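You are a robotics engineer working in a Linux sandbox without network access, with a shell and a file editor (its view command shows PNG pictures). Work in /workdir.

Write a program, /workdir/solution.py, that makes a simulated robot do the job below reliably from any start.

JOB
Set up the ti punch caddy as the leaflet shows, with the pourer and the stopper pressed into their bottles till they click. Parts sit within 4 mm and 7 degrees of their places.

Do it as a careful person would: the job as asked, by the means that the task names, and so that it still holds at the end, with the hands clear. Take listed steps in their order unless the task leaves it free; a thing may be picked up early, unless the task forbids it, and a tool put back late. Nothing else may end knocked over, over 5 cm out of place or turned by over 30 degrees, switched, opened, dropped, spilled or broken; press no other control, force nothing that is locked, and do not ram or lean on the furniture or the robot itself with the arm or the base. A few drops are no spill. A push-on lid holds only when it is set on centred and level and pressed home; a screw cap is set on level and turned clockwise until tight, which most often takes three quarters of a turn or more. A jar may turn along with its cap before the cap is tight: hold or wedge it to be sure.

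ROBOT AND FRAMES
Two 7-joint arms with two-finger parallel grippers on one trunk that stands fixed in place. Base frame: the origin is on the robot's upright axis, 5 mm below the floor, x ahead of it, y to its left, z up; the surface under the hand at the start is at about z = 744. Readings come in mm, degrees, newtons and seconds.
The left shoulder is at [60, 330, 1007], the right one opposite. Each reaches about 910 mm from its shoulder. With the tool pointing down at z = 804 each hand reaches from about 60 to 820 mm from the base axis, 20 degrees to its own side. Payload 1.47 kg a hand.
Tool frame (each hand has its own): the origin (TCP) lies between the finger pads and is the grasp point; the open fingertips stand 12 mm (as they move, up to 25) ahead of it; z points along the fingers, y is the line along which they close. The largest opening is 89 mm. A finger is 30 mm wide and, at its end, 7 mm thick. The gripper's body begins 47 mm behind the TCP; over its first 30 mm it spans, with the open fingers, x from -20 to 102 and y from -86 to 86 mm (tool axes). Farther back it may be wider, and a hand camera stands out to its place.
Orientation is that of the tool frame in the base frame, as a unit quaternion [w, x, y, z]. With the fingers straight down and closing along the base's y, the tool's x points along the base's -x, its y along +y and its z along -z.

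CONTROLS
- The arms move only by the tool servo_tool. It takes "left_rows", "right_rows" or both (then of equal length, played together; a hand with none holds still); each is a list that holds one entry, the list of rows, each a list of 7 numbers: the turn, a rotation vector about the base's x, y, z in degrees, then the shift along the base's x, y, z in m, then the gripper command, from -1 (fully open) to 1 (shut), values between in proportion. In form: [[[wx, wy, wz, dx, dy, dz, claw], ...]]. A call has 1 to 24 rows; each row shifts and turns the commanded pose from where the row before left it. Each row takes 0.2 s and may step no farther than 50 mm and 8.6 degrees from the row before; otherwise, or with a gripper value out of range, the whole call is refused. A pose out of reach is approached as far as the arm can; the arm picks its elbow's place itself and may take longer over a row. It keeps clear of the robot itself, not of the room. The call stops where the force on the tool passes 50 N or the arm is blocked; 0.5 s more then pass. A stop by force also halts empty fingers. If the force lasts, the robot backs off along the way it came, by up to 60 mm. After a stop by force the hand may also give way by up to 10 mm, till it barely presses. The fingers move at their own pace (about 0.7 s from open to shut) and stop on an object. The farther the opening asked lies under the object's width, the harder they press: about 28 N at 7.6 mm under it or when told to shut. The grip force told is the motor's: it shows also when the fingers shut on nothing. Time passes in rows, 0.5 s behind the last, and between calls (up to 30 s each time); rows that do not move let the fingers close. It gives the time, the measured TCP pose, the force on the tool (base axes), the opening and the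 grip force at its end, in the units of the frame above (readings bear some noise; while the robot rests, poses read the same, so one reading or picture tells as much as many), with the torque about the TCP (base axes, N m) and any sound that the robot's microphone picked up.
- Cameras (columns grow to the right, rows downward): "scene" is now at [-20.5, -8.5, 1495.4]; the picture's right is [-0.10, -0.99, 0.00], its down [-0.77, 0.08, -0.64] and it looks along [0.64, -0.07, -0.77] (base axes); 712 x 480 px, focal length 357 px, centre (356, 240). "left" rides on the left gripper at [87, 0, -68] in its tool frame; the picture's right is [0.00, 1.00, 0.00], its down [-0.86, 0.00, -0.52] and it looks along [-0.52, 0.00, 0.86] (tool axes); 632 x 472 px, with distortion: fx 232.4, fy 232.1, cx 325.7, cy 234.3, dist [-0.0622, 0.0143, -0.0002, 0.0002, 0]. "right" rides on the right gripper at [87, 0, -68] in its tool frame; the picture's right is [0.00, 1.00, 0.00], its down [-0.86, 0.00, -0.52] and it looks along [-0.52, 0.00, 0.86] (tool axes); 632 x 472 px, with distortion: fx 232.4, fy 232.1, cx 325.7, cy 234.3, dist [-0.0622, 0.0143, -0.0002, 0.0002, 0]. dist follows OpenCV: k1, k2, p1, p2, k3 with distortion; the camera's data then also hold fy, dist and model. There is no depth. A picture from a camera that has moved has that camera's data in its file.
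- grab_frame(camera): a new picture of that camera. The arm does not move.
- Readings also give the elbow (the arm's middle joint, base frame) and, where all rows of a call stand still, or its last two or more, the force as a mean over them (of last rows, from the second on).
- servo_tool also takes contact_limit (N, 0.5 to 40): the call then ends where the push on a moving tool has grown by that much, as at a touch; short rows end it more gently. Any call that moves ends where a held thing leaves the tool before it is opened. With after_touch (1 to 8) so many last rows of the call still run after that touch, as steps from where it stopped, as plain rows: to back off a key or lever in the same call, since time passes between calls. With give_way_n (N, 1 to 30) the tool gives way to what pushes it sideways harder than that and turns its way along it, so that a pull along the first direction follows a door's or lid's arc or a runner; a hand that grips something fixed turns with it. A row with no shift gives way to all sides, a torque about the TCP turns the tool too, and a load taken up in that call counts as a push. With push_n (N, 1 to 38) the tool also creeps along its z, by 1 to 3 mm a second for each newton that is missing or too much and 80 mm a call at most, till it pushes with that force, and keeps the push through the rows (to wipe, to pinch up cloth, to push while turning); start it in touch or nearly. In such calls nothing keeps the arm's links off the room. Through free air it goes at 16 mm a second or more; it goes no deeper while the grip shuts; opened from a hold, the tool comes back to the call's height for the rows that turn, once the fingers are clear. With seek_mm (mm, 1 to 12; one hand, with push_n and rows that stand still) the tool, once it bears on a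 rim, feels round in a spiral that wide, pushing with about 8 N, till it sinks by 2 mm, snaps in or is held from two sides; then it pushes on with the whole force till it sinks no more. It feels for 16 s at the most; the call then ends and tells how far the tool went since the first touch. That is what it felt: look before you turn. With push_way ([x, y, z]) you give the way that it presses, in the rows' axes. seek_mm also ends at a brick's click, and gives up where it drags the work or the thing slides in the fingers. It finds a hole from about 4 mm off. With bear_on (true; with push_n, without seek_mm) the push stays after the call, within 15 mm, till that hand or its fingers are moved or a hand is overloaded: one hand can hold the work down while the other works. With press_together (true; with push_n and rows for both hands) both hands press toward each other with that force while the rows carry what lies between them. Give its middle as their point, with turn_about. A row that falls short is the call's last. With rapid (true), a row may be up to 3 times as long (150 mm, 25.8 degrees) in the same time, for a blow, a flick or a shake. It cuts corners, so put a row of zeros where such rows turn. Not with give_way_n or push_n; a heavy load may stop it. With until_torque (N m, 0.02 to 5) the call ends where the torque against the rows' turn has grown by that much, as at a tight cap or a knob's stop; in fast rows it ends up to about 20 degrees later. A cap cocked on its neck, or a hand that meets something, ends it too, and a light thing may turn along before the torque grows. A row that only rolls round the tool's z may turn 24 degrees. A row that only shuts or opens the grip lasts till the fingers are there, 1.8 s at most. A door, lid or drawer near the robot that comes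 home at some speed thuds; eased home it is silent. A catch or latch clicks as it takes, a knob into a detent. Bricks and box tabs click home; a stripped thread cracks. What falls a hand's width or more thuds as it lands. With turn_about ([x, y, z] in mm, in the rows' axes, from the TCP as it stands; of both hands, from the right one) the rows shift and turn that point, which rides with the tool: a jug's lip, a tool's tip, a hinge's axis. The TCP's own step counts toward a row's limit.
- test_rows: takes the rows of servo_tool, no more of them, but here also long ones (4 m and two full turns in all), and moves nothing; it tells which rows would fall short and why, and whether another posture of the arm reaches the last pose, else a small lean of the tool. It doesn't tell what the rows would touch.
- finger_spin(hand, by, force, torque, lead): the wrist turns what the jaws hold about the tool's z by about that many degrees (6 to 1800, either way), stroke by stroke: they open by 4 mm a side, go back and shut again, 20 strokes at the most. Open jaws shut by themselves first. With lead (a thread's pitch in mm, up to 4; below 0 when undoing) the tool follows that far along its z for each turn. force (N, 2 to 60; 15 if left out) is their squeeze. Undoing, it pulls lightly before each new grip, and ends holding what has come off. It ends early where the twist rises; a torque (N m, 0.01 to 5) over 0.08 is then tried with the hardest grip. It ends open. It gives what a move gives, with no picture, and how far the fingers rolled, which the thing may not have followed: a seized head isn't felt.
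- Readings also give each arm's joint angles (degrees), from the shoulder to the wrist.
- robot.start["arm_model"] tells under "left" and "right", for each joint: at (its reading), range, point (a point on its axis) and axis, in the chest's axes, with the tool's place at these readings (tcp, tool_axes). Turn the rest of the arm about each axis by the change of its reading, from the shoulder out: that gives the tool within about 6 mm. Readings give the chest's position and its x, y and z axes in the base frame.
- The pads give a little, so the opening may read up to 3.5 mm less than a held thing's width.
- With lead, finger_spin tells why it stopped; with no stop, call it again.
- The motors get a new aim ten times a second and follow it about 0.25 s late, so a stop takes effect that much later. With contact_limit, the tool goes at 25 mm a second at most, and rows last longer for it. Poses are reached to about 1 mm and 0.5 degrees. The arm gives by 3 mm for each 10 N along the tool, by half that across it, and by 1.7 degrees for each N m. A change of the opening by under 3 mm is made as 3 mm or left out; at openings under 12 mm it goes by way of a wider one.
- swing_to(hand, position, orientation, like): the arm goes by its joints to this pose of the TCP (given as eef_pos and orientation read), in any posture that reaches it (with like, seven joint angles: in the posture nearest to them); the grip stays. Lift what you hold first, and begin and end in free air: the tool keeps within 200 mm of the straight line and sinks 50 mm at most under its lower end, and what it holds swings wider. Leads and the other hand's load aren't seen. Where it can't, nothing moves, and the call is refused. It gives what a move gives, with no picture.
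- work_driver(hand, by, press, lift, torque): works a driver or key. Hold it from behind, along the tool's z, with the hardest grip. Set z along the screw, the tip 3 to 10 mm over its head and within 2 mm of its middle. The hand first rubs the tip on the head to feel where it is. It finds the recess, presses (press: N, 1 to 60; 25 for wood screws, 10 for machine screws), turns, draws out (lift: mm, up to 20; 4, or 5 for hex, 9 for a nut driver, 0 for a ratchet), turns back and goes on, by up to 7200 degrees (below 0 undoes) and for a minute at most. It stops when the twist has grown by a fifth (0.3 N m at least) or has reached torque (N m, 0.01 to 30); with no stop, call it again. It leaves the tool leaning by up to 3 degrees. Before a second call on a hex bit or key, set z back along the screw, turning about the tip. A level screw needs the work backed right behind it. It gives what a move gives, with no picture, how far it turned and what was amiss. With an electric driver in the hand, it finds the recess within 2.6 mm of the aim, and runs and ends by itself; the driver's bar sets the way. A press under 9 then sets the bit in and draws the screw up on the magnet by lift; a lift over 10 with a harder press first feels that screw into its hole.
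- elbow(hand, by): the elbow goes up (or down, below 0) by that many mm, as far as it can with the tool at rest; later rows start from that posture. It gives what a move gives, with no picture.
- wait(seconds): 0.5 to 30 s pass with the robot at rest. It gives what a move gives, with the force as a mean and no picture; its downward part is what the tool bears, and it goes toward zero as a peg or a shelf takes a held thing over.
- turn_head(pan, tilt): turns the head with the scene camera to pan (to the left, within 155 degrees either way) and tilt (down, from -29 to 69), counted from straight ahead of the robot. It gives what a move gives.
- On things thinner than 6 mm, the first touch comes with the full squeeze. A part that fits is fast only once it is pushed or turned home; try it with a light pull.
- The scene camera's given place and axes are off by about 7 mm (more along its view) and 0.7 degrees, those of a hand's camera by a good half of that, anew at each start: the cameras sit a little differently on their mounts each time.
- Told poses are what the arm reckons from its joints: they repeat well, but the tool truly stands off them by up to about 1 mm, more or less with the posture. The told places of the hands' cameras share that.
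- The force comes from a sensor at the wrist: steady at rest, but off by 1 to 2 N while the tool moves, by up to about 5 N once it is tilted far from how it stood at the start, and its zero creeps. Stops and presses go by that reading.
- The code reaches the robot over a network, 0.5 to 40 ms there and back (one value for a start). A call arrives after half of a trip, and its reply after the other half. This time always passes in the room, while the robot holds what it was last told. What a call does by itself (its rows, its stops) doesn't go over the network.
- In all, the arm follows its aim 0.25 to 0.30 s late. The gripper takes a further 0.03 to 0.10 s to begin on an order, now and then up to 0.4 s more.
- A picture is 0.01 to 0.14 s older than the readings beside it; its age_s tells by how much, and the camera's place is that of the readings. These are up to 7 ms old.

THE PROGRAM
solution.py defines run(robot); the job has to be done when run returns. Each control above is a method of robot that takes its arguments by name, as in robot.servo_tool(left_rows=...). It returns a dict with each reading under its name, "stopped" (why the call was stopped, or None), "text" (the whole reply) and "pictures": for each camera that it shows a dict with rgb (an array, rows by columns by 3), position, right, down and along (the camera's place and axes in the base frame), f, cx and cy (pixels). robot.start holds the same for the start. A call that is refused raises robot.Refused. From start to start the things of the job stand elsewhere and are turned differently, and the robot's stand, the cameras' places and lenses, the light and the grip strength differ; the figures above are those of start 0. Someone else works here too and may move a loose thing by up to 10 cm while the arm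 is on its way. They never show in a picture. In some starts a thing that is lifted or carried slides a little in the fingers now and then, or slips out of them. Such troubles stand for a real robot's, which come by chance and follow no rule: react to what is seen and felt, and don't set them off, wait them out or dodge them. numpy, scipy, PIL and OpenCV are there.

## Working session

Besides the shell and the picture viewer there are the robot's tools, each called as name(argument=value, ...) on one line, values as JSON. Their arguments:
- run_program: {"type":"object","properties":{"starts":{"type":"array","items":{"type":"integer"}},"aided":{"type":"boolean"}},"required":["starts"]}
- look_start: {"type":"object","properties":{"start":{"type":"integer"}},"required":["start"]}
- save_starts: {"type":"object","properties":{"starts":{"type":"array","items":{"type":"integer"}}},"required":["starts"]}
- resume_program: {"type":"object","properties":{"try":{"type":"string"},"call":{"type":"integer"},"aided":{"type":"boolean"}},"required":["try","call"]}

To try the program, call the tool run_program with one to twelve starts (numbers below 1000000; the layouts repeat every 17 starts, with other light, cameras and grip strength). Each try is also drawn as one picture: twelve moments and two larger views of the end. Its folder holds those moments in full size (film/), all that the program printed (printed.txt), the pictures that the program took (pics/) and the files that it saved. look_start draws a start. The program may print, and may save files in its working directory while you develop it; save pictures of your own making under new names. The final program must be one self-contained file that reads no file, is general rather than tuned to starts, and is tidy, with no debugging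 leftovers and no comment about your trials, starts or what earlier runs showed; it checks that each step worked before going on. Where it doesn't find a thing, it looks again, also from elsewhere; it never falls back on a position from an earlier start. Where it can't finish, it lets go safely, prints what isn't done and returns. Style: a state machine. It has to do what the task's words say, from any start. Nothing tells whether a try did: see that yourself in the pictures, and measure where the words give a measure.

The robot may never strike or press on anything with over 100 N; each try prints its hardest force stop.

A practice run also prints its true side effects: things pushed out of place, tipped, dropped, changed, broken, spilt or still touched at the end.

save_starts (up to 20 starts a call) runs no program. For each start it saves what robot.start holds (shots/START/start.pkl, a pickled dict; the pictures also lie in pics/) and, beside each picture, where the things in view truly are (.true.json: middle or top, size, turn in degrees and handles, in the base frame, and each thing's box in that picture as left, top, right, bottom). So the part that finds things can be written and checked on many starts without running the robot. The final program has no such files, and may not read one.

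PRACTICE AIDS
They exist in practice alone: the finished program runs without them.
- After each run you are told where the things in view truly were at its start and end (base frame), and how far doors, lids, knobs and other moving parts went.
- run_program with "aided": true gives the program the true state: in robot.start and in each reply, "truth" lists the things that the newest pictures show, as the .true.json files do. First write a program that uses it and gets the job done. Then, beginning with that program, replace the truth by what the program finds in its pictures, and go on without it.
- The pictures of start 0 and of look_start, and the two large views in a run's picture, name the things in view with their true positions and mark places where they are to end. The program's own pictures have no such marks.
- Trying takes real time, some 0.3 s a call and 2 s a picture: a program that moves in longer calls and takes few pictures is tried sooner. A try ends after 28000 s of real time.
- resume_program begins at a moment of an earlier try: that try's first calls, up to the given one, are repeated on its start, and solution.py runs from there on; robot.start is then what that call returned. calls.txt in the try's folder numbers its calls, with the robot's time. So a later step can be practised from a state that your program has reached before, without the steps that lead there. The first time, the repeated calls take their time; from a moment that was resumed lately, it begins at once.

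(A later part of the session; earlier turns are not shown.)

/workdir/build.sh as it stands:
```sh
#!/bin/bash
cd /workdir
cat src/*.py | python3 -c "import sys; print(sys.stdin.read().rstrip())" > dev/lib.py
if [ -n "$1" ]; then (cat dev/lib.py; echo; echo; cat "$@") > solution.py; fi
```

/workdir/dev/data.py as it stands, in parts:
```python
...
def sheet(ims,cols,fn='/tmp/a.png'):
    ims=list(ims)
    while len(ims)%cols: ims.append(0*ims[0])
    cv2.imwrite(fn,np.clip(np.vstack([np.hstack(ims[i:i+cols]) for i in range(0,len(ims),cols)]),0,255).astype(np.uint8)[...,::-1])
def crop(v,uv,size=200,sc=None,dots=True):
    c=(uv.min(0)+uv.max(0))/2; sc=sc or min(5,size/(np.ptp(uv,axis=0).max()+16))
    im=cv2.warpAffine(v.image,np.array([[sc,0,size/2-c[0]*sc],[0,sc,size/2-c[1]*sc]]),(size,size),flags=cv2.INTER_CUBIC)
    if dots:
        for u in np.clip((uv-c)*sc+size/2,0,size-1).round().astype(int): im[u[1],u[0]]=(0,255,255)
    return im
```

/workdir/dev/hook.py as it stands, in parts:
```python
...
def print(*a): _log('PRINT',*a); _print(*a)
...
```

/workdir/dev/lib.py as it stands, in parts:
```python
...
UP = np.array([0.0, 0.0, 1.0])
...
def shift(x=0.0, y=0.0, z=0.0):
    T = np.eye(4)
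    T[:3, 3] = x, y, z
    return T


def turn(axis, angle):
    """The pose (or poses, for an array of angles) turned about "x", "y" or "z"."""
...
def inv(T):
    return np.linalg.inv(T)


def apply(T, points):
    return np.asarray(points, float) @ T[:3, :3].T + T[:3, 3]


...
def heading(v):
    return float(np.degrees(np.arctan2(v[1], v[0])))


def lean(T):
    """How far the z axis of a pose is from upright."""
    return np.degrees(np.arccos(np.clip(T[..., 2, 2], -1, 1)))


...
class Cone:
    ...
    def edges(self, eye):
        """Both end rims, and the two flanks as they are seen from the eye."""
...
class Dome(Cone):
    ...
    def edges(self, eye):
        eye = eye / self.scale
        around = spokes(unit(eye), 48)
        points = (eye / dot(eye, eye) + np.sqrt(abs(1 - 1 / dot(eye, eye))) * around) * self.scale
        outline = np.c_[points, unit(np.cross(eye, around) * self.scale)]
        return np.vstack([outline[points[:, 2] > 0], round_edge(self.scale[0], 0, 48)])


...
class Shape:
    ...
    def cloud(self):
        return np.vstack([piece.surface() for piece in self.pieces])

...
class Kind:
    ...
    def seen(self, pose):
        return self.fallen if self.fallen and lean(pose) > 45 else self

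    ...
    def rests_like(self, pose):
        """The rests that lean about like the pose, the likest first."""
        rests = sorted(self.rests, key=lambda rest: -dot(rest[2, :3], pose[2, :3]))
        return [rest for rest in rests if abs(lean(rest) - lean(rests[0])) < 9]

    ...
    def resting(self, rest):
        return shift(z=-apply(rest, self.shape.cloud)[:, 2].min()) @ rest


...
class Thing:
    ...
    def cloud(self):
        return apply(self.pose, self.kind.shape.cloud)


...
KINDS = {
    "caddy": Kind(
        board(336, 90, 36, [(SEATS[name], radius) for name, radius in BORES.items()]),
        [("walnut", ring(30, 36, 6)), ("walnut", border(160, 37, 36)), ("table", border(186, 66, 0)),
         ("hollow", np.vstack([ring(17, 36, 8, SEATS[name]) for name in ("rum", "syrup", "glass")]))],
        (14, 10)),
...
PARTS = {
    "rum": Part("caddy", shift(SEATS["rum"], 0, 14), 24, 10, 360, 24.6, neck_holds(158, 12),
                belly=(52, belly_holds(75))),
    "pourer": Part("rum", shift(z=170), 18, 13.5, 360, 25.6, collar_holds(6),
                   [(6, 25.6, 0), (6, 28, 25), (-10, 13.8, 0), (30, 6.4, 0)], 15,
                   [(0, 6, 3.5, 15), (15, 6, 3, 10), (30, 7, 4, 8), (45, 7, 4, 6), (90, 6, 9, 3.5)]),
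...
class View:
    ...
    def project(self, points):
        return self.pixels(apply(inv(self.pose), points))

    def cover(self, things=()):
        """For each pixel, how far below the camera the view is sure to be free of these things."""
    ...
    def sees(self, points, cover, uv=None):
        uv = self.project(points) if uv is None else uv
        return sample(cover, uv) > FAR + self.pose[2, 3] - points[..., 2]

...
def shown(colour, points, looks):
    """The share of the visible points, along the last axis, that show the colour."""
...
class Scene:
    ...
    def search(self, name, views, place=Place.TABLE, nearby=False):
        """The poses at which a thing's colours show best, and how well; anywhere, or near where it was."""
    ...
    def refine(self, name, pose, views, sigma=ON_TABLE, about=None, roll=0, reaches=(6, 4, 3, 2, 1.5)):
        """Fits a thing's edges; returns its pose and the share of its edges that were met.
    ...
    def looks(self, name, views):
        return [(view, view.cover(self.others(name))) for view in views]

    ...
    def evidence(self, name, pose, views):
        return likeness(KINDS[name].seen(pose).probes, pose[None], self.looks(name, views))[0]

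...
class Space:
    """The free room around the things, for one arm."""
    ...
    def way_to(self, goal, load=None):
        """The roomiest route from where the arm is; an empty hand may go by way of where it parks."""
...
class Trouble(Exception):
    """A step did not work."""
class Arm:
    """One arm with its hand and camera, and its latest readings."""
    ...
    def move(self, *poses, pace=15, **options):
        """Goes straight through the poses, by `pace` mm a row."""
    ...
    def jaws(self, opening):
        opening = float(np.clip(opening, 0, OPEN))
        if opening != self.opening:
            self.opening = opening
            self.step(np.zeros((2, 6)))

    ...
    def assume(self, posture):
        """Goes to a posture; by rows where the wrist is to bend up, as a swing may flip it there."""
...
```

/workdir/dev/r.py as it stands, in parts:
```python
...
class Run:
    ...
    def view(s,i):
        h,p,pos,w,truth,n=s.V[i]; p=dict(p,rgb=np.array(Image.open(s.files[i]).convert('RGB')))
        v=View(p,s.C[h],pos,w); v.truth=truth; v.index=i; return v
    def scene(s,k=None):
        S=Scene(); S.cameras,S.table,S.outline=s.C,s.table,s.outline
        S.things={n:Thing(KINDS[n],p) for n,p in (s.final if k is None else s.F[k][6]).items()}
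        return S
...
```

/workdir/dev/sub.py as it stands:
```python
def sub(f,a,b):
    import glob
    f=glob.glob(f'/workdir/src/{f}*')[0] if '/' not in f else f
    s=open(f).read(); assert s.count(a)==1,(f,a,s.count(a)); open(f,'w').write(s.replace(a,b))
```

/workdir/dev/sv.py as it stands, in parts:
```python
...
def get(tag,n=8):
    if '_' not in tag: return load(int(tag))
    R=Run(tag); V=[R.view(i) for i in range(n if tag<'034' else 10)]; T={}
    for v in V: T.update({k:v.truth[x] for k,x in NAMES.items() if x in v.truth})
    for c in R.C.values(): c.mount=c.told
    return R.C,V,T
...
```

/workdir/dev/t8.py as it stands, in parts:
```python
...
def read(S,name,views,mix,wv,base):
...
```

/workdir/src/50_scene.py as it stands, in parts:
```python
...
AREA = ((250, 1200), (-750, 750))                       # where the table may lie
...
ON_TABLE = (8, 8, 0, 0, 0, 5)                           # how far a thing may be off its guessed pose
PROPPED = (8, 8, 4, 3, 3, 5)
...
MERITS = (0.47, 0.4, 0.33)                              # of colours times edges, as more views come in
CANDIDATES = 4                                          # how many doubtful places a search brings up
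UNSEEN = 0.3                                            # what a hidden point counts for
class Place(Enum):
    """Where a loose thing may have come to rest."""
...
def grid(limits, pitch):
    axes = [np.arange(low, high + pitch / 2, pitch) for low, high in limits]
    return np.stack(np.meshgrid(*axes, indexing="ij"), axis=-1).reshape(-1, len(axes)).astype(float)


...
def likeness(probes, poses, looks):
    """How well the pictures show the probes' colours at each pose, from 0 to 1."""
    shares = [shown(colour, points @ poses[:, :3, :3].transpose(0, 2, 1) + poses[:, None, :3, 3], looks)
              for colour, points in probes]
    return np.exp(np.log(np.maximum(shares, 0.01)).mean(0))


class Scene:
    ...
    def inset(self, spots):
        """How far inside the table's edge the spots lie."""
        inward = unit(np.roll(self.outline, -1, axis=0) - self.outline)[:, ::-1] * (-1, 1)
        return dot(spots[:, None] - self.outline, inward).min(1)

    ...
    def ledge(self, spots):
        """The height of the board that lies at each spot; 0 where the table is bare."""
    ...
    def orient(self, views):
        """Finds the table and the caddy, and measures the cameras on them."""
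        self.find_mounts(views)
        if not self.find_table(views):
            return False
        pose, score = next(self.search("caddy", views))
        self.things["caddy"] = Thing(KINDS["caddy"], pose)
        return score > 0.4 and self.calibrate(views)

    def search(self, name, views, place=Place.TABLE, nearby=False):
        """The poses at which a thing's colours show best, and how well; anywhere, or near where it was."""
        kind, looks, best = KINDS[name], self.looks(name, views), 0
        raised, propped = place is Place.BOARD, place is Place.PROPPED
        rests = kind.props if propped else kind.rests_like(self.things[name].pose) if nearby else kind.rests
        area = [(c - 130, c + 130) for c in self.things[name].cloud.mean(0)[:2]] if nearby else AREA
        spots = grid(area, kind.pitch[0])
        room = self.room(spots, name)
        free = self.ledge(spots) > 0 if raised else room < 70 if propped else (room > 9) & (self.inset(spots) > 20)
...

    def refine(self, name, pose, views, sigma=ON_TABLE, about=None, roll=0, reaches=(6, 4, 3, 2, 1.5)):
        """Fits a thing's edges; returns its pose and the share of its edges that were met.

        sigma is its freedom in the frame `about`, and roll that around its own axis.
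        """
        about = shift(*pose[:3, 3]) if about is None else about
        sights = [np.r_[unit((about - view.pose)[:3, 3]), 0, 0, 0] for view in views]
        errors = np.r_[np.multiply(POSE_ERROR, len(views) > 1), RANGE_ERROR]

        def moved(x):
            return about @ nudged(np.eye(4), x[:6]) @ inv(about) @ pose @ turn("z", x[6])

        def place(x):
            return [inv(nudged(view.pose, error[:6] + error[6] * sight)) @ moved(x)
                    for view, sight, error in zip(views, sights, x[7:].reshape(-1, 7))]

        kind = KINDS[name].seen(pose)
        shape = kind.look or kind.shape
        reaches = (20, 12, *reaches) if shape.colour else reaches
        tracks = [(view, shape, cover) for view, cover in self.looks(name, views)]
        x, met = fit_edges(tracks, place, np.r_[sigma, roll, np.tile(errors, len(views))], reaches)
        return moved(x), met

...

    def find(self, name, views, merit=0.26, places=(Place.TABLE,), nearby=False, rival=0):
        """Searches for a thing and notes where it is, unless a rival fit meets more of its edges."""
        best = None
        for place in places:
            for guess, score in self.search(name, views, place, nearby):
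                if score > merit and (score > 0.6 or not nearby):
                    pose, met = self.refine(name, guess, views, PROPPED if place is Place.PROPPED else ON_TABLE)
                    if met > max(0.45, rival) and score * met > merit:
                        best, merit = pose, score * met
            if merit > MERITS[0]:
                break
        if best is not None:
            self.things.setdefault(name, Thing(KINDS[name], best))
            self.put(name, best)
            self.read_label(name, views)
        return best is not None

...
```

run_program(starts=[518,523,524,525,526,527,528,529,530,531], aided=false)

```text
start 518: the program ran to its end; ended at 460 s after 341 calls; force stops 0; side effects: none; picture: runs/046_start518/film.png
truly, at the start (base frame, mm): punch caddy middle [740.0, 158.0, 756.0], turned 99.0 degrees; small rum bottle middle [754.0, 383.0, 822.0], turned -139.0 degrees; small syrup bottle middle [506.0, -53.0, 800.0], turned -169.0 degrees; serving lime middle [494.0, -225.0, 750.0], turned -70.0 degrees; small punch glass middle [546.0, 346.0, 773.0], turned 78.0 degrees; forked swizzle stick middle [607.0, -100.0, 746.0], turned 68.0 degrees; rum pourer middle [702.0, -162.0, 750.0], turned 93.0 degrees; syrup stopper middle [656.0, -108.0, 749.0], turned 160.0 degrees; drying block middle [535.0, 116.0, 752.0], turned -87.0 degrees
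truly, at the end (base frame, mm): punch caddy middle [740.0, 158.0, 756.0], turned 99.0 degrees; small rum bottle middle [759.0, 38.0, 836.0], turned 99.0 degrees; small syrup bottle middle [747.0, 110.0, 818.0], turned 97.0 degrees; serving lime middle [737.0, 178.0, 783.0], turned -70.0 degrees; small punch glass middle [724.0, 247.0, 797.0], turned 64.0 degrees; forked swizzle stick middle [716.0, 302.0, 842.0], turned 27.0 degrees; rum pourer middle [760.0, 38.0, 943.0], turned 103.0 degrees; syrup stopper middle [747.0, 110.0, 880.0], turned -156.0 degrees
The caddy is set up.
time 460 calls 341 pics 63 cpu 69

start 523: the program ran to its end; ended at 697 s after 534 calls; force stops 0; side effects: none; picture: runs/046_start523/film.png
truly, at the start (base frame, mm): punch caddy middle [730.0, 247.0, 757.0], turned -94.0 degrees; small rum bottle middle [551.0, 322.0, 823.0], turned 110.0 degrees; small syrup bottle middle [580.0, -84.0, 800.0], turned 4.0 degrees; serving lime middle [612.0, -17.0, 750.0], turned -85.0 degrees; small punch glass middle [572.0, 112.0, 773.0], turned -42.0 degrees; forked swizzle stick middle [734.0, -11.0, 746.0], turned -151.0 degrees; rum pourer middle [604.0, 217.0, 750.0], turned -71.0 degrees; syrup stopper middle [675.0, -148.0, 750.0], turned -117.0 degrees; drying block middle [496.0, -36.0, 753.0], turned -91.0 degrees
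truly, at the end (base frame, mm): punch caddy middle [730.0, 247.0, 757.0], turned -94.0 degrees; small rum bottle middle [737.0, 369.0, 837.0], turned -98.0 degrees; small syrup bottle middle [734.0, 295.0, 818.0], turned -92.0 degrees; serving lime middle [728.0, 226.0, 783.0], turned 140.0 degrees; small punch glass middle [724.0, 159.0, 797.0], turned -37.0 degrees; forked swizzle stick middle [721.0, 103.0, 843.0], turned -22.0 degrees; rum pourer middle [737.0, 370.0, 944.0], turned -94.0 degrees; syrup stopper middle [734.0, 295.0, 880.0], turned 175.0 degrees
carry: the left arm did not arrive (stopped (left hand): the held thing left the tool; the commanded pose is now the measured one)
The caddy is set up.
time 697 calls 534 pics 89 cpu 121

start 524: the program ran to its end; ended at 707 s after 502 calls; force stops 0; side effects: none; picture: runs/046_start524/film.png
truly, at the start (base frame, mm): punch caddy middle [709.0, -40.0, 766.0], turned -96.0 degrees; small rum bottle middle [816.0, -119.0, 832.0], turned 109.0 degrees; small syrup bottle middle [588.0, -250.0, 809.0], turned 175.0 degrees; serving lime middle [650.0, -431.0, 759.0], turned 10.0 degrees; small punch glass middle [555.0, 170.0, 782.0], turned -70.0 degrees; forked swizzle stick middle [635.0, -314.0, 755.0], turned -28.0 degrees; rum pourer middle [756.0, 235.0, 759.0], turned 44.0 degrees; syrup stopper middle [521.0, 9.0, 759.0], turned 17.0 degrees; drying block middle [567.0, 8.0, 762.0], turned -116.0 degrees
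truly, at the end (base frame, mm): punch caddy middle [709.0, -40.0, 766.0], turned -96.0 degrees; small rum bottle middle [722.0, 82.0, 846.0], turned -96.0 degrees; small syrup bottle middle [715.0, 8.0, 827.0], turned -92.0 degrees; serving lime middle [707.0, -60.0, 792.0], turned 74.0 degrees; small punch glass middle [699.0, -129.0, 806.0], turned -94.0 degrees; forked swizzle stick middle [694.0, -185.0, 852.0], turned -24.0 degrees; rum pourer middle [722.0, 83.0, 953.0], turned -96.0 degrees; syrup stopper middle [715.0, 8.0, 889.0], turned 158.0 degrees
carry: the right arm did not arrive (stopped (right hand): the held thing left the tool; the commanded pose is now the measured one)
The caddy is set up.
time 707 calls 502 pics 91 cpu 150

start 525: the program ran to its end; ended at 608 s after 461 calls; force stops 0; side effects: none; picture: runs/046_start525/film.png
truly, at the start (base frame, mm): punch caddy middle [711.0, -196.0, 757.0], turned -118.0 degrees; small rum bottle middle [620.0, 172.0, 823.0], turned -142.0 degrees; small syrup bottle middle [610.0, -471.0, 800.0], turned 56.0 degrees; serving lime middle [466.0, -169.0, 750.0], turned -107.0 degrees; small punch glass middle [825.0, 34.0, 773.0], turned -35.0 degrees; forked swizzle stick middle [468.0, -312.0, 747.0], turned -48.0 degrees; rum pourer middle [472.0, -69.0, 750.0], turned -70.0 degrees; syrup stopper middle [537.0, 157.0, 750.0], turned -28.0 degrees; drying block middle [549.0, -114.0, 753.0], turned -95.0 degrees
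truly, at the end (base frame, mm): punch caddy middle [711.0, -196.0, 757.0], turned -118.0 degrees; small rum bottle middle [769.0, -89.0, 837.0], turned -117.0 degrees; small syrup bottle middle [735.0, -154.0, 818.0], turned -117.0 degrees; serving lime middle [701.0, -215.0, 783.0], turned -90.0 degrees; small punch glass middle [668.0, -276.0, 797.0], turned -70.0 degrees; forked swizzle stick middle [643.0, -324.0, 843.0], turned 26.0 degrees; rum pourer middle [770.0, -89.0, 944.0], turned -121.0 degrees; syrup stopper middle [735.0, -154.0, 881.0], turned -163.0 degrees
The caddy is set up.
time 608 calls 461 pics 76 cpu 99

start 526: the program ran to its end; ended at 596 s after 411 calls; force stops 0; side effects: none; picture: runs/046_start526/film.png
truly, at the start (base frame, mm): punch caddy middle [649.0, 314.0, 765.0], turned -68.0 degrees; small rum bottle middle [638.0, -34.0, 831.0], turned -132.0 degrees; small syrup bottle middle [701.0, 90.0, 809.0], turned 15.0 degrees; serving lime middle [844.0, 245.0, 759.0], turned 6.0 degrees; small punch glass middle [774.0, -246.0, 782.0], turned 171.0 degrees; forked swizzle stick middle [703.0, -137.0, 755.0], turned 155.0 degrees; rum pourer middle [743.0, 15.0, 759.0], turned -55.0 degrees; syrup stopper middle [923.0, -149.0, 758.0], turned -109.0 degrees; leaflet middle [448.0, 64.0, 879.0], turned 96.0 degrees
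truly, at the end (base frame, mm): punch caddy middle [649.0, 314.0, 765.0], turned -68.0 degrees; small rum bottle middle [604.0, 426.0, 845.0], turned -70.0 degrees; small syrup bottle middle [631.0, 358.0, 827.0], turned -65.0 degrees; serving lime middle [657.0, 294.0, 792.0], turned 111.0 degrees; small punch glass middle [683.0, 231.0, 806.0], turned -139.0 degrees; forked swizzle stick middle [703.0, 177.0, 851.0], turned 75.0 degrees; rum pourer middle [603.0, 427.0, 952.0], turned -68.0 degrees; syrup stopper middle [631.0, 358.0, 889.0], turned -89.0 degrees; leaflet middle [448.0, 64.0, 879.0], turned 96.0 degrees
lift: the pourer has left the grip
The caddy is set up.
time 596 calls 411 pics 78 cpu 126

start 527: the program ran to its end; ended at 920 s after 685 calls; force stops 0; side effects: none; picture: runs/046_start527/film.png
truly, at the start (base frame, mm): punch caddy middle [635.0, 257.0, 757.0], turned -82.0 degrees; small rum bottle middle [726.0, 35.0, 823.0], turned 84.0 degrees; small syrup bottle middle [743.0, -349.0, 800.0], turned 85.0 degrees; serving lime middle [459.0, -286.0, 750.0], turned 174.0 degrees; small punch glass middle [426.0, 87.0, 773.0], turned -135.0 degrees; forked swizzle stick middle [633.0, -396.0, 746.0], turned 77.0 degrees; rum pourer middle [632.0, -189.0, 750.0], turned 176.0 degrees; syrup stopper middle [787.0, -282.0, 750.0], turned -145.0 degrees; drying block middle [703.0, -119.0, 753.0], turned -119.0 degrees
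truly, at the end (base frame, mm): punch caddy middle [639.0, 257.0, 757.0], turned -80.0 degrees; small rum bottle middle [618.0, 377.0, 837.0], turned -82.0 degrees; small syrup bottle middle [630.0, 304.0, 818.0], turned -80.0 degrees; serving lime middle [642.0, 236.0, 783.0], turned -144.0 degrees; small punch glass middle [653.0, 169.0, 797.0], turned -119.0 degrees; forked swizzle stick middle [664.0, 113.0, 843.0], turned -9.0 degrees; rum pourer middle [618.0, 378.0, 944.0], turned -81.0 degrees; syrup stopper middle [630.0, 304.0, 880.0], turned -112.0 degrees
insert: the stick does not go in
The caddy is set up.
time 920 calls 685 pics 90 cpu 123

start 528: the program ran to its end; ended at 504 s after 370 calls; force stops 0; side effects: none; picture: runs/046_start528/film.png
truly, at the start (base frame, mm): punch caddy middle [746.0, 390.0, 753.0], turned 100.0 degrees; small rum bottle middle [412.0, 433.0, 819.0], turned 120.0 degrees; small syrup bottle middle [911.0, 149.0, 797.0], turned -131.0 degrees; serving lime middle [551.0, 130.0, 746.0], turned 6.0 degrees; small punch glass middle [403.0, 329.0, 769.0], turned 4.0 degrees; forked swizzle stick middle [715.0, 141.0, 743.0], turned -12.0 degrees; rum pourer middle [492.0, 577.0, 747.0], turned -132.0 degrees; syrup stopper middle [631.0, 365.0, 746.0], turned -122.0 degrees; drying block middle [524.0, 293.0, 749.0], turned -82.0 degrees
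truly, at the end (base frame, mm): punch caddy middle [746.0, 390.0, 753.0], turned 100.0 degrees; small rum bottle middle [766.0, 271.0, 833.0], turned 101.0 degrees; small syrup bottle middle [754.0, 344.0, 815.0], turned 98.0 degrees; serving lime middle [743.0, 411.0, 779.0], turned 114.0 degrees; small punch glass middle [729.0, 478.0, 793.0], turned 20.0 degrees; forked swizzle stick middle [721.0, 533.0, 839.0], turned -45.0 degrees; rum pourer middle [767.0, 270.0, 940.0], turned 98.0 degrees; syrup stopper middle [754.0, 344.0, 877.0], turned 144.0 degrees; drying block middle [524.0, 293.0, 749.0], turned -82.0 degrees
The caddy is set up.
time 504 calls 370 pics 67 cpu 74

start 529: the program ran to its end; ended at 618 s after 411 calls; force stops 0; side effects: none; picture: runs/046_start529/film.png
truly, at the start (base frame, mm): punch caddy middle [754.0, 233.0, 760.0], turned -107.0 degrees; small rum bottle middle [716.0, 467.0, 826.0], turned -29.0 degrees; small syrup bottle middle [782.0, -97.0, 803.0], turned -103.0 degrees; serving lime middle [674.0, -85.0, 753.0], turned 31.0 degrees; small punch glass middle [586.0, 500.0, 776.0], turned -148.0 degrees; forked swizzle stick middle [567.0, 55.0, 750.0], turned -39.0 degrees; rum pourer middle [630.0, 60.0, 754.0], turned -58.0 degrees; syrup stopper middle [519.0, 64.0, 753.0], turned -88.0 degrees; drying block middle [588.0, 210.0, 756.0], turned -80.0 degrees
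truly, at the end (base frame, mm): punch caddy middle [754.0, 233.0, 760.0], turned -107.0 degrees; small rum bottle middle [790.0, 350.0, 840.0], turned -106.0 degrees; small syrup bottle middle [768.0, 279.0, 821.0], turned -106.0 degrees; serving lime middle [748.0, 212.0, 786.0], turned 125.0 degrees; small punch glass middle [636.0, 240.0, 765.0], turned -61.0 degrees; forked swizzle stick middle [567.0, 55.0, 750.0], turned -39.0 degrees; rum pourer middle [790.0, 351.0, 947.0], turned -105.0 degrees; syrup stopper middle [768.0, 279.0, 884.0], turned -173.0 degrees; drying block middle [588.0, 210.0, 756.0], turned -80.0 degrees
lift: the rum has left the grip
carry: the left arm did not arrive (stopped (left hand): the held thing left the tool; the commanded pose is now the measured one)
Not found: glass.
Not done: the pourer is not checked in its seat; the glass is not in its seat; the stick is not in its seat.
time 618 calls 411 pics 89 cpu 212

start 530: the program ran to its end; ended at 727 s after 554 calls; force stops 0; side effects: none; picture: runs/046_start530/film.png
truly, at the start (base frame, mm): punch caddy middle [675.0, 57.0, 749.0], turned -94.0 degrees; small rum bottle middle [705.0, 321.0, 815.0], turned 154.0 degrees; small syrup bottle middle [509.0, -133.0, 793.0], turned -99.0 degrees; serving lime middle [614.0, -255.0, 742.0], turned 93.0 degrees; small punch glass middle [522.0, 252.0, 765.0], turned 145.0 degrees; forked swizzle stick middle [407.0, 151.0, 739.0], turned 11.0 degrees; rum pourer middle [755.0, -120.0, 742.0], turned 40.0 degrees; syrup stopper middle [587.0, -61.0, 742.0], turned 77.0 degrees; drying block middle [543.0, 70.0, 745.0], turned -87.0 degrees
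truly, at the end (base frame, mm): punch caddy middle [675.0, 57.0, 749.0], turned -94.0 degrees; small rum bottle middle [683.0, 178.0, 829.0], turned -93.0 degrees; small syrup bottle middle [678.0, 105.0, 811.0], turned -95.0 degrees; serving lime middle [672.0, 36.0, 775.0], turned 21.0 degrees; small punch glass middle [669.0, -32.0, 789.0], turned 51.0 degrees; forked swizzle stick middle [662.0, -85.0, 835.0], turned 123.0 degrees; rum pourer middle [683.0, 179.0, 936.0], turned -94.0 degrees; syrup stopper middle [678.0, 105.0, 873.0], turned -169.0 degrees
carry: the left arm did not arrive (stopped (left hand): the held thing left the tool; the commanded pose is now the measured one)
The caddy is set up.
time 727 calls 554 pics 85 cpu 115

start 531: the program ran to its end; ended at 597 s after 451 calls; force stops 0; side effects: none; picture: runs/046_start531/film.png
truly, at the start (base frame, mm): punch caddy middle [737.0, 133.0, 748.0], turned -81.0 degrees; small rum bottle middle [479.0, 209.0, 814.0], turned 113.0 degrees; small syrup bottle middle [846.0, -127.0, 792.0], turned -90.0 degrees; serving lime middle [571.0, -98.0, 742.0], turned -67.0 degrees; small punch glass middle [547.0, 367.0, 765.0], turned -75.0 degrees; forked swizzle stick middle [445.0, 57.0, 738.0], turned -93.0 degrees; rum pourer middle [632.0, 239.0, 742.0], turned -158.0 degrees; syrup stopper middle [747.0, -162.0, 741.0], turned -127.0 degrees; drying block middle [548.0, 62.0, 744.0], turned -87.0 degrees
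truly, at the end (base frame, mm): punch caddy middle [737.0, 133.0, 748.0], turned -81.0 degrees; small rum bottle middle [718.0, 252.0, 828.0], turned -82.0 degrees; small syrup bottle middle [729.0, 180.0, 810.0], turned -83.0 degrees; serving lime middle [741.0, 112.0, 775.0], turned -44.0 degrees; small punch glass middle [750.0, 44.0, 789.0], turned -91.0 degrees; forked swizzle stick middle [763.0, -11.0, 834.0], turned -8.0 degrees; rum pourer middle [718.0, 253.0, 935.0], turned -86.0 degrees; syrup stopper middle [729.0, 180.0, 872.0], turned 179.0 degrees
The caddy is set up.
time 597 calls 451 pics 76 cpu 98
```

```bash
cd /workdir && ./L 529 'PRINT carry' 99999 | grep -E 'fit [0-9]+ glass|find glass' | head -16 | cut -c1-130; cd dev; cat > gl5.py <<'E'
from r import *
np.set_printoptions(precision=2,suppress=True,linewidth=200)
R=Run('529'); S=R.scene(); K=KINDS['glass']; n=len(R.V); out=[]
c=np.array([[636,240,764.]])
for i in range(n-24,n):
    v=R.view(i)
    if v.sees(c,v.cover())[0]: out.append(crop(v,v.project(c),200,sc=2.2))
sheet(out[:12],6)
E
python3 gl5.py
```

```text
[355 515s] fit 233 glass [68 69 70] d [-1.7 0.7 -0.5 -0.6 -0.2 0. ] met 0.30 ev 0.13 
[355 515s] fit 234 glass [68 69 70] d [-1.5 -2.3 0. -0. 0. 0. ] met 0.43 ev 0.50 
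[355 515s] fit 235 glass [68 69 70] d [ 1.6 0.6 -0. 0. -0. -0. ] met 0.27 ev 0.49 
[355 515s] fit 236 glass [68 69 70] d [-2.3 -0.7 0. -0. 0. 0. ] met 0.26 ev 0.47 
[355 515s] fit 237 glass [68 69 70] d [-7. 0.2 -0. 0. -0. 7. ] met 0.40 ev 0.78 
[355 515s] fit 238 glass [68 69 70] d [-0.1 -6.9 -0. 0. 0. -0. ] met 0.30 ev 0.44 
[355 515s] fit 239 glass [68 69 70] d [ 2.5 1.9 -0. 0. -0. -1. ] met 0.24 ev 0.82 
[355 515s] find glass False {}
[385 557s] fit 254 glass [78 79 80] d [-0.8 1.8 -0.8 0. -0.1 -0. ] met 0.27 ev 0.13 
[385 557s] fit 255 glass [78 79 80] d [ 0.6 0.3 -0. -0. 0. 0. ] met 0.24 ev 0.44 
[385 557s] fit 256 glass [78 79 80] d [-5.3 0.3 -0. 0. -0. 7.2] met 0.39 ev 0.81 
[385 557s] fit 257 glass [78 79 80] d [ 0. 1.3 -0. -0. 0. 0. ] met 0.24 ev 0.42 
[385 557s] fit 258 glass [78 79 80] d [ 0.5 -0. -0. -0. 0. -0. ] met 0.20 ev 0.40 
[385 557s] fit 259 glass [78 79 80] d [ 1.3 1. 0. -0. 0. 2.2] met 0.29 ev 0.83 
[385 557s] find glass False {}
[411 618s] fit 274 glass [86 87 88] d [-0.6 1.4 -1.2 -0.2 -0. 0. ] met 0.26 ev 0.14 
```

View /tmp/a.png

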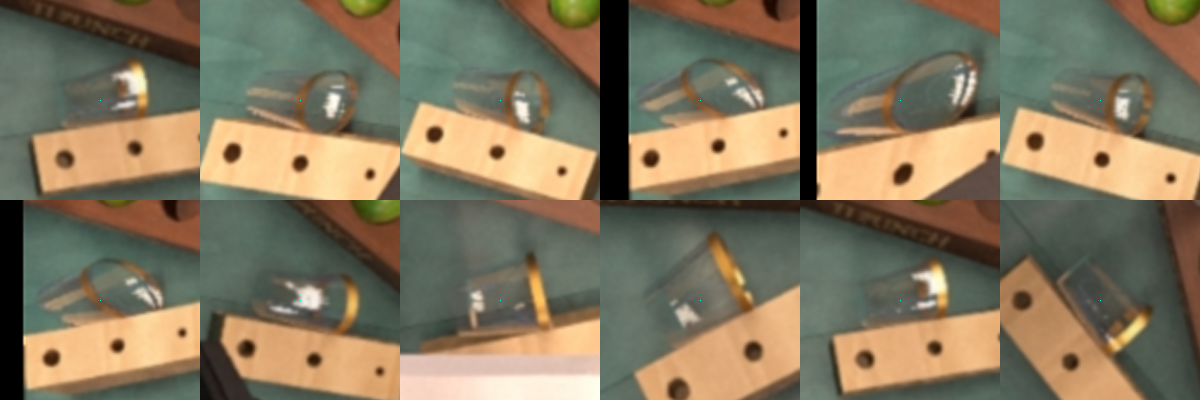

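```bash
cd /workdir/dev; cat > gl6.py <<'E'
from r import *
np.set_printoptions(precision=1,suppress=True,linewidth=200)
R=Run('529'); S=R.scene(237); K=KINDS['glass']; V=[R.view(i) for i in R.F[237][2]]
for k in (237,239):
    for P in (R.F[k][1],R.F[k][5][0]): print(k,apply(P,35*UP),round(heading(P[:,2])),[round(float(shown(c,apply(P,p),S.looks('glass',V))),2) for c,p in K.fallen.probes])
for h in (-80,-74,-68):
    P=turn('z',h)@K.resting(K.rests[1]); P=shift(*((636.5,240.5)-apply(P,35*UP)[:2]),S.table)@P
    P,met=S.refine('glass',P,V); print(h,met,apply(P,35*UP),heading(P[:,2]),[round(float(shown(c,apply(P,p),S.looks('glass',V))),2) for c,p in K.fallen.probes])
for g,sc in S.search('glass',V):
    P,met=S.refine('glass',g,V); print(f'{sc:.2f} {met:.2f} ev {S.evidence("glass",P,V):.2f}',apply(g,35*UP),round(heading(g[:,2])),apply(P,35*UP),round(heading(P[:,2])),round(lean(P)))
E
python3 gl6.py
```

```text
237 [620.2 237.9 765.7] -96 [0.76, 0.78, 0.88, 0.99]
237 [617.4 237.8 765.7] -89 [0.76, 0.79, 0.65, 0.94]
239 [617.9 232.6 794.7] -159 [0.93, 0.93, 0.69, 0.87]
239 [620.1 235.  794.7] -160 [0.85, 0.88, 0.75, 0.82]
-80 0.707037643207856 [637.4 241.2 765.7] -78.93737768715054 [0.79, 0.83, 0.78, 0.65]
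-74 0.7208538587848933 [637.2 241.2 765.7] -78.53473282947331 [0.79, 0.83, 0.78, 0.65]
-68 0.722495894909688 [637.3 241.2 765.7] -78.54762186050137 [0.79, 0.83, 0.78, 0.65]
0.53 0.43 ev 0.50 [906.8 436.8 776.5] 0 [905.3 434.5 776.5] 82 0
0.52 0.27 ev 0.49 [860.4 407.6 776.5] 0 [862.  408.2 776.5] -167 0
0.50 0.26 ev 0.47 [852.8 433.6 776.5] 0 [850.5 432.9 776.5] 20 0
0.46 0.25 ev 0.46 [637.2 181.2 776.5] 0 [636.3 181.1 776.5] 77 0
0.85 0.40 ev 0.78 [620.2 237.9 765.7] -96 [617.4 237.8 765.7] -89 84
```

```bash
cd /workdir; cat dev/drop.py; grep -h -B3 "PRINT.*left the" runs/04[456]*/log.txt | grep -E "swing|servo" | grep stopped | sed -e 's/  */ /g' | cut -c1-90; for s in 523 524 530; do ./L $s . 99999 | grep -E '  ?plan |PRINT' | grep -A1 -B1 "left the"| cut -c1-120; done
```

```text
# practice scenario: lay chosen parts on their side / let them fall, to exercise the recovery
_DROP={'rum':1,'syrup':1,'glass':1}
_carry=Job.carry
def _c(s):
    n=s.transfer.name
    if _DROP.get(n):
        _DROP[n]=0; arm=s.arm; grasp=inv(s.thing.pose)@arm.pose; sp=Space(s.scene,arm,[n]); kind=KINDS[n]
        spots=grid(((400,760),(-400,400)),20); room=np.minimum(s.scene.room(spots,n),s.scene.inset(spots)-30)
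        opts=[]
        for spot in spots[np.argsort(-np.minimum(room,150)+.1*np.linalg.norm(spots-(520,150*arm.side),axis=1))[:6]]:
            for a in range(0,360,30):
                for b in range(0,360,45):
                    T=shift(*spot,s.scene.table+3)@turn('z',a)@kind.resting(turn('y',72 if n=='glass' else 36)@turn('z',b)@shift(z=-50))
                    if sp.hand_room(T@grasp,s.transfer.width+20)>3: opts.append((arm.kinematics.postures(T@grasp)[1].min(initial=99)+9*abs((T@grasp)[2,1]),T))
        for _,T in sorted(opts,key=lambda o:o[0]):
            q=sp.posture([shift(z=50)@T@grasp,T@grasp,backed(T@grasp)],arm.joints)
            if q is not None and sp.route(arm.joints,q,arm.width,(kind.shape,inv(grasp))): break
        arm.travel(q,held=n); s.bring(T,pace=6,contact_limit=5); s.let_go(); arm.move(shift(z=60)@arm.pose)
        raise Trouble('practice: laid down '+n)
    return _carry(s)
Job.carry=_c
[43 90s] servo l [ 0.5 -0.3 27. ] p [736.4, 279.2, 942.3] f [0.0, 0.1, -0.4] w 0.0 g 20 st
[232 336s] swing l 1.0 p [712.2, 185.5, 870.8] f [0.1, -0.4, -0.2] w 42.4 g 0 stopped (lef
[408 581s] servo l [ 0.2 0.1 28.5] p [715.3, 196.7, 828.8] f [-0.3, -0.1, -0.2] w 46.0 g 0
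[467 662s] servo l [ -1.3 -0.3 -19.8] p [736.0, 178.6, 810.2] f [-0.2, -0.3, 0.0] w 42.4 g
[532 747s] swing l 8.0 p [644.0, 294.9, 898.1] f [-1.0, -2.5, 0.3] w 0.0 g 13 stopped (lef
[262 363s] swing l 31.0 p [632.6, 13.7, 813.3] f [0.9, 2.1, 1.1] w 42.8 g 0 stopped (left 
[305 426s] swing r 3.0 p [668.3, -321.1, 871.0] f [-0.2, 0.8, 0.8] w 42.5 g 0 stopped (rig
[78 141s] servo l [-0.7 -0.7 62.1] p [727.0, 3.5, 834.6] f [0.1, -0.1, -0.5] w 0.0 g 21 st
[42 85s] servo l [-0.3 -0.6 26.8] p [714.3, 463.6, 940.0] f [-0.4, -0.3, 0.1] w 0.0 g 17 s
[322 478s] swing l 0.0 p [632.9, 382.8, 921.1] f [-0.5, -0.3, 0.6] w 0.0 g 19 stopped (lef
[332 457s] swing l 7.0 p [557.9, 182.4, 908.8] f [0.0, -0.4, 0.1] w 0.0 g 22 stopped (left
[250 347s] plan lime left cost 0.2 w 51 -180/-15 > 107/-15 [613.1 -16.2 737. ] [728.4 226. 770. ]
[262 363s] PRINT carry: the left arm did not arrive (stopped (left hand): the held thing left the tool)
[313 427s] plan pourer left cost 0.2 w 25.6 2/15 > -3/15 [738.8 369.6 920.7] [739.7 370.4 921.2]
[289 404s] plan lime right cost 0.5 w 51 -15/30 > 54/30 [ 650.9 -431. 746.5] [707.3 -60.2 779.5]
[305 426s] PRINT carry: the right arm did not arrive (stopped (right hand): the held thing left the tool)
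[354 489s] plan stick right cost 1.3 w 7 -23/3 > 15/3 [ 554.1 -261.7 750.9] [ 391.2 -263.8 750.9]
[317 438s] plan glass left cost 0.1 w 56 -15/15 > -28/15 [522.8 253. 729.4] [668.6 -32.4 754. ]
[332 457s] PRINT carry: the left arm did not arrive (stopped (left hand): the held thing left the tool)
[380 521s] plan glass left cost 0.3 w 56 -90/-9 > -19/75 [466.7 258.3 750.2] [669.5 -31.4 753.4]
```

```bash
cd /workdir && PYTHONPATH=dev python3 - <<'E'
from sub import sub
s=open('src/50_scene.py').read()
a=s.index('    def search(self'); b=s.index('    def refine(self')
s=s[:a]+'''    def search(self, name, rest, views, place=Place.TABLE, nearby=False):
        """The poses at which the colours of a thing that rests in that way show best, and how well."""
        kind, looks = KINDS[name].seen(rest), self.looks(name, views)
        raised, propped = place is Place.BOARD, place is Place.PROPPED
        base, (pitch, turning) = shift(z=self.table) @ kind.resting(rest), kind.pitch
        area = [(c - 130, c + 130) for c in self.things[name].cloud.mean(0)[:2]] if nearby else AREA
        spots = grid(area, pitch)
        room = self.room(spots, name)
        free = self.ledge(spots) > 0 if raised else room < 70 if propped else (room > 9) & (self.inset(spots) > 20)

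        def poses(places):
            T = turn("z", places[:, 2]) @ base
            T[:, :2, 3] += places[:, :2]
            T[:, 2, 3] += raised and self.ledge(places[:, :2])
            return T.astype(np.float32)

        def fittest(places, probes, count):
            batches = np.array_split(places, 1 + len(places) // 1500)
            score = np.hstack([likeness(probes, poses(batch), looks) for batch in batches])
            order = np.argsort(-score)[:count]
            return places[order[score[order] >= 0.3 * score.max()]], score.max()

        likely = np.c_[spots, np.zeros(len(spots))][free]
        if len(likely):
            likely, _ = fittest(likely, kind.probes[:1], 100 * turning)
        while len(likely):
            places, tries = likely, np.arange(0, 360, turning)[:, None] * UP
            for scale, count in zip((1, 0.6, 0.4, 0.2, 0.1, 0.05), (30, 30, 10, 3, 1, 1)):
                places, score = fittest((places[:, None] + tries).reshape(-1, 3), kind.probes, count)
                tries = grid([(-1, 1)] * 3, 1) * (pitch, pitch, turning) * scale
            yield poses(places)[0].astype(float), score
            likely = likely[np.linalg.norm((likely - places)[:, :2], axis=1) > 30 + 40 * propped]

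'''+s[b:]
a=s.index('    def find(self'); b=s.index('        if best is not None:\n            self.things.setdefault')
s=s[:a]+'''    def candidates(self, name, views, places, nearby):
        """Rounds of guesses at a thing's pose, one for each way it may rest: pose, score and freedom."""
        kind = KINDS[name]
        for place in places:
            rests, sigma = (kind.props, PROPPED) if place is Place.PROPPED else (kind.rests, ON_TABLE)
            searches = [self.search(name, rest, views, place, nearby)
                        for rest in (kind.rests_like(self.things[name].pose) if nearby else rests)]
            for guesses in itertools.islice(itertools.zip_longest(*searches), CANDIDATES):
                yield [(*guess, sigma) for guess in guesses if guess]

    def find(self, name, views, merit=0.26, places=(Place.TABLE,), nearby=False, rival=0):
        """Searches for a thing and notes where it is, unless a rival fit meets more of its edges."""
        best = None
        for guesses in self.candidates(name, views, places, nearby):
            for guess, score, sigma in guesses:
                pivot = shift(*apply(guess, KINDS[name].seen(guess).probes[0][1]).mean(0))
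                for angle in (0, -10, 10, -20, 20) if lean(guess) > 45 and score > 0.6 else (0,):
                    if score > max(merit, 0.6 * nearby) and (merit < SURE or not angle):
                        pose, met = self.refine(name, pivot @ turn("z", angle) @ inv(pivot) @ guess, views, sigma)
                        if met > max(0.45, rival) and score * met > merit:
                            best, merit = pose, score * met
            if merit > SURE:
                break
'''+s[b:]
open('src/50_scene.py','w').write(s)
sub('50','next(self.search("caddy", views))','next(self.search("caddy", np.eye(4), views))')
sub('50','''CANDIDATES = 4 ''','''SURE = 0.52                                             # the merit at which a search ends
CANDIDATES = 4 ''')
E
./build.sh dev/hook.py; cat > dev/drop2.py <<'E'
# practice scenario: open the jaws somewhere on the way, to exercise the recovery
_DROP=dict.fromkeys(PARTS,1)
_travel=Arm.travel
def _t(s,posture,opening=None,held=None):
    if held and _DROP.get(held):
        _DROP[held]-=1; rg=np.random.default_rng()
        load=(KINDS[held].shape,inv(s.pose)@s.scene.things[held].pose)
        Q=[s.joints]+Space(s.scene,s,[held]).way_to(posture,load)
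        d=np.cumsum([0]+[np.abs(b-a).max() for a,b in zip(Q,Q[1:])]); u=rg.uniform(0.02,1)*d[-1]
        for k in range(1,len(Q)):
            if d[k]<u: s.assume(Q[k])
            else: s.assume(Q[k-1]+(Q[k]-Q[k-1])*(u-d[k-1])/(d[k]-d[k-1])); break
        P=s.scene.things[held].pose=s.pose@load[1]; s.jaws(s.width+12); s.robot.wait(seconds=0.5)
        s.move(shift(z=50)@s.pose)
        raise Trouble(f'practice {held} {P[:3,3].round()} {lean(P):.0f}')
    return _travel(s,posture,opening,held)
Arm.travel=_t
MOST_TROUBLES=24
E
cd dev; cat > gl7.py <<'E'
from r import *
np.set_printoptions(precision=1,suppress=True,linewidth=200)
for tag,k,n in (('046_start529',237,'glass'),('045_start518',507,'glass')):
    R=Run(tag); S=R.scene(k); V=[R.view(i) for i in R.F[k][2]]; t=time.time()
    print(S.find(n,V,0.47,Place),time.time()-t); P=S.things[n].pose; print(apply(P,35*UP),heading(P[:,2]),S.refine(n,P,V)[1])
E
python3 gl7.py; export OMP_NUM_THREADS=1 OPENBLAS_NUM_THREADS=1 && timeout 500 python3 sv.py 036 041 045 046 2>&1 | cut -c1-190 > /tmp/sv.txt; grep -c . /tmp/sv.txt; grep -E "MISS|ERR|Error" /tmp/sv.txt; cut -d' ' -f2 /tmp/sv.txt | tr '\n' ' '; grep -o 'gla [0-9/]*' /tmp/sv.txt | tr '\n' ' '
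```

```text
True 4.987416744232178
[635.5 240.7 765.7] -76.06676905450013 0.7093596059113301
True 2.073563814163208
[601.  376.5 760. ] 112.06880250814623 0.8698224852071006
30
103 28s True cad 76/98 lea 95/87 blo 98/100 rum 81/87 SYRUP MISSING lim 98/98 sto 76/87 pou 80/76 sti 93/88 gla 81/81
17s 28s 17s 18s 18s 18s 18s 18s 18s 18s 19s 19s 18s 18s 18s 17s 18s 19s 18s 17s 19s 18s 19s 17s 19s 18s 17s 17s 18s 18s gla 80/78 gla 81/81 gla 74/76 gla 79/81 gla 78/76 gla 82/80 gla 84/81 gla 80/78 gla 78/79 gla 77/80 gla 83/75 gla 80/73 gla 80/80 gla 77/88 gla 75/88 gla 77/89 gla 81/84 gla 75/77 gla 76/79 gla 69/83 gla 78/87 gla 73/77 gla 72/73 gla 83/81 gla 85/85 gla 80/76 gla 77/85 gla 82/83 gla 78/82 gla 76/81 
```

```bash
cd /workdir && ./build.sh dev/hook.py dev/drop2.py
```

```text
(no output)
```

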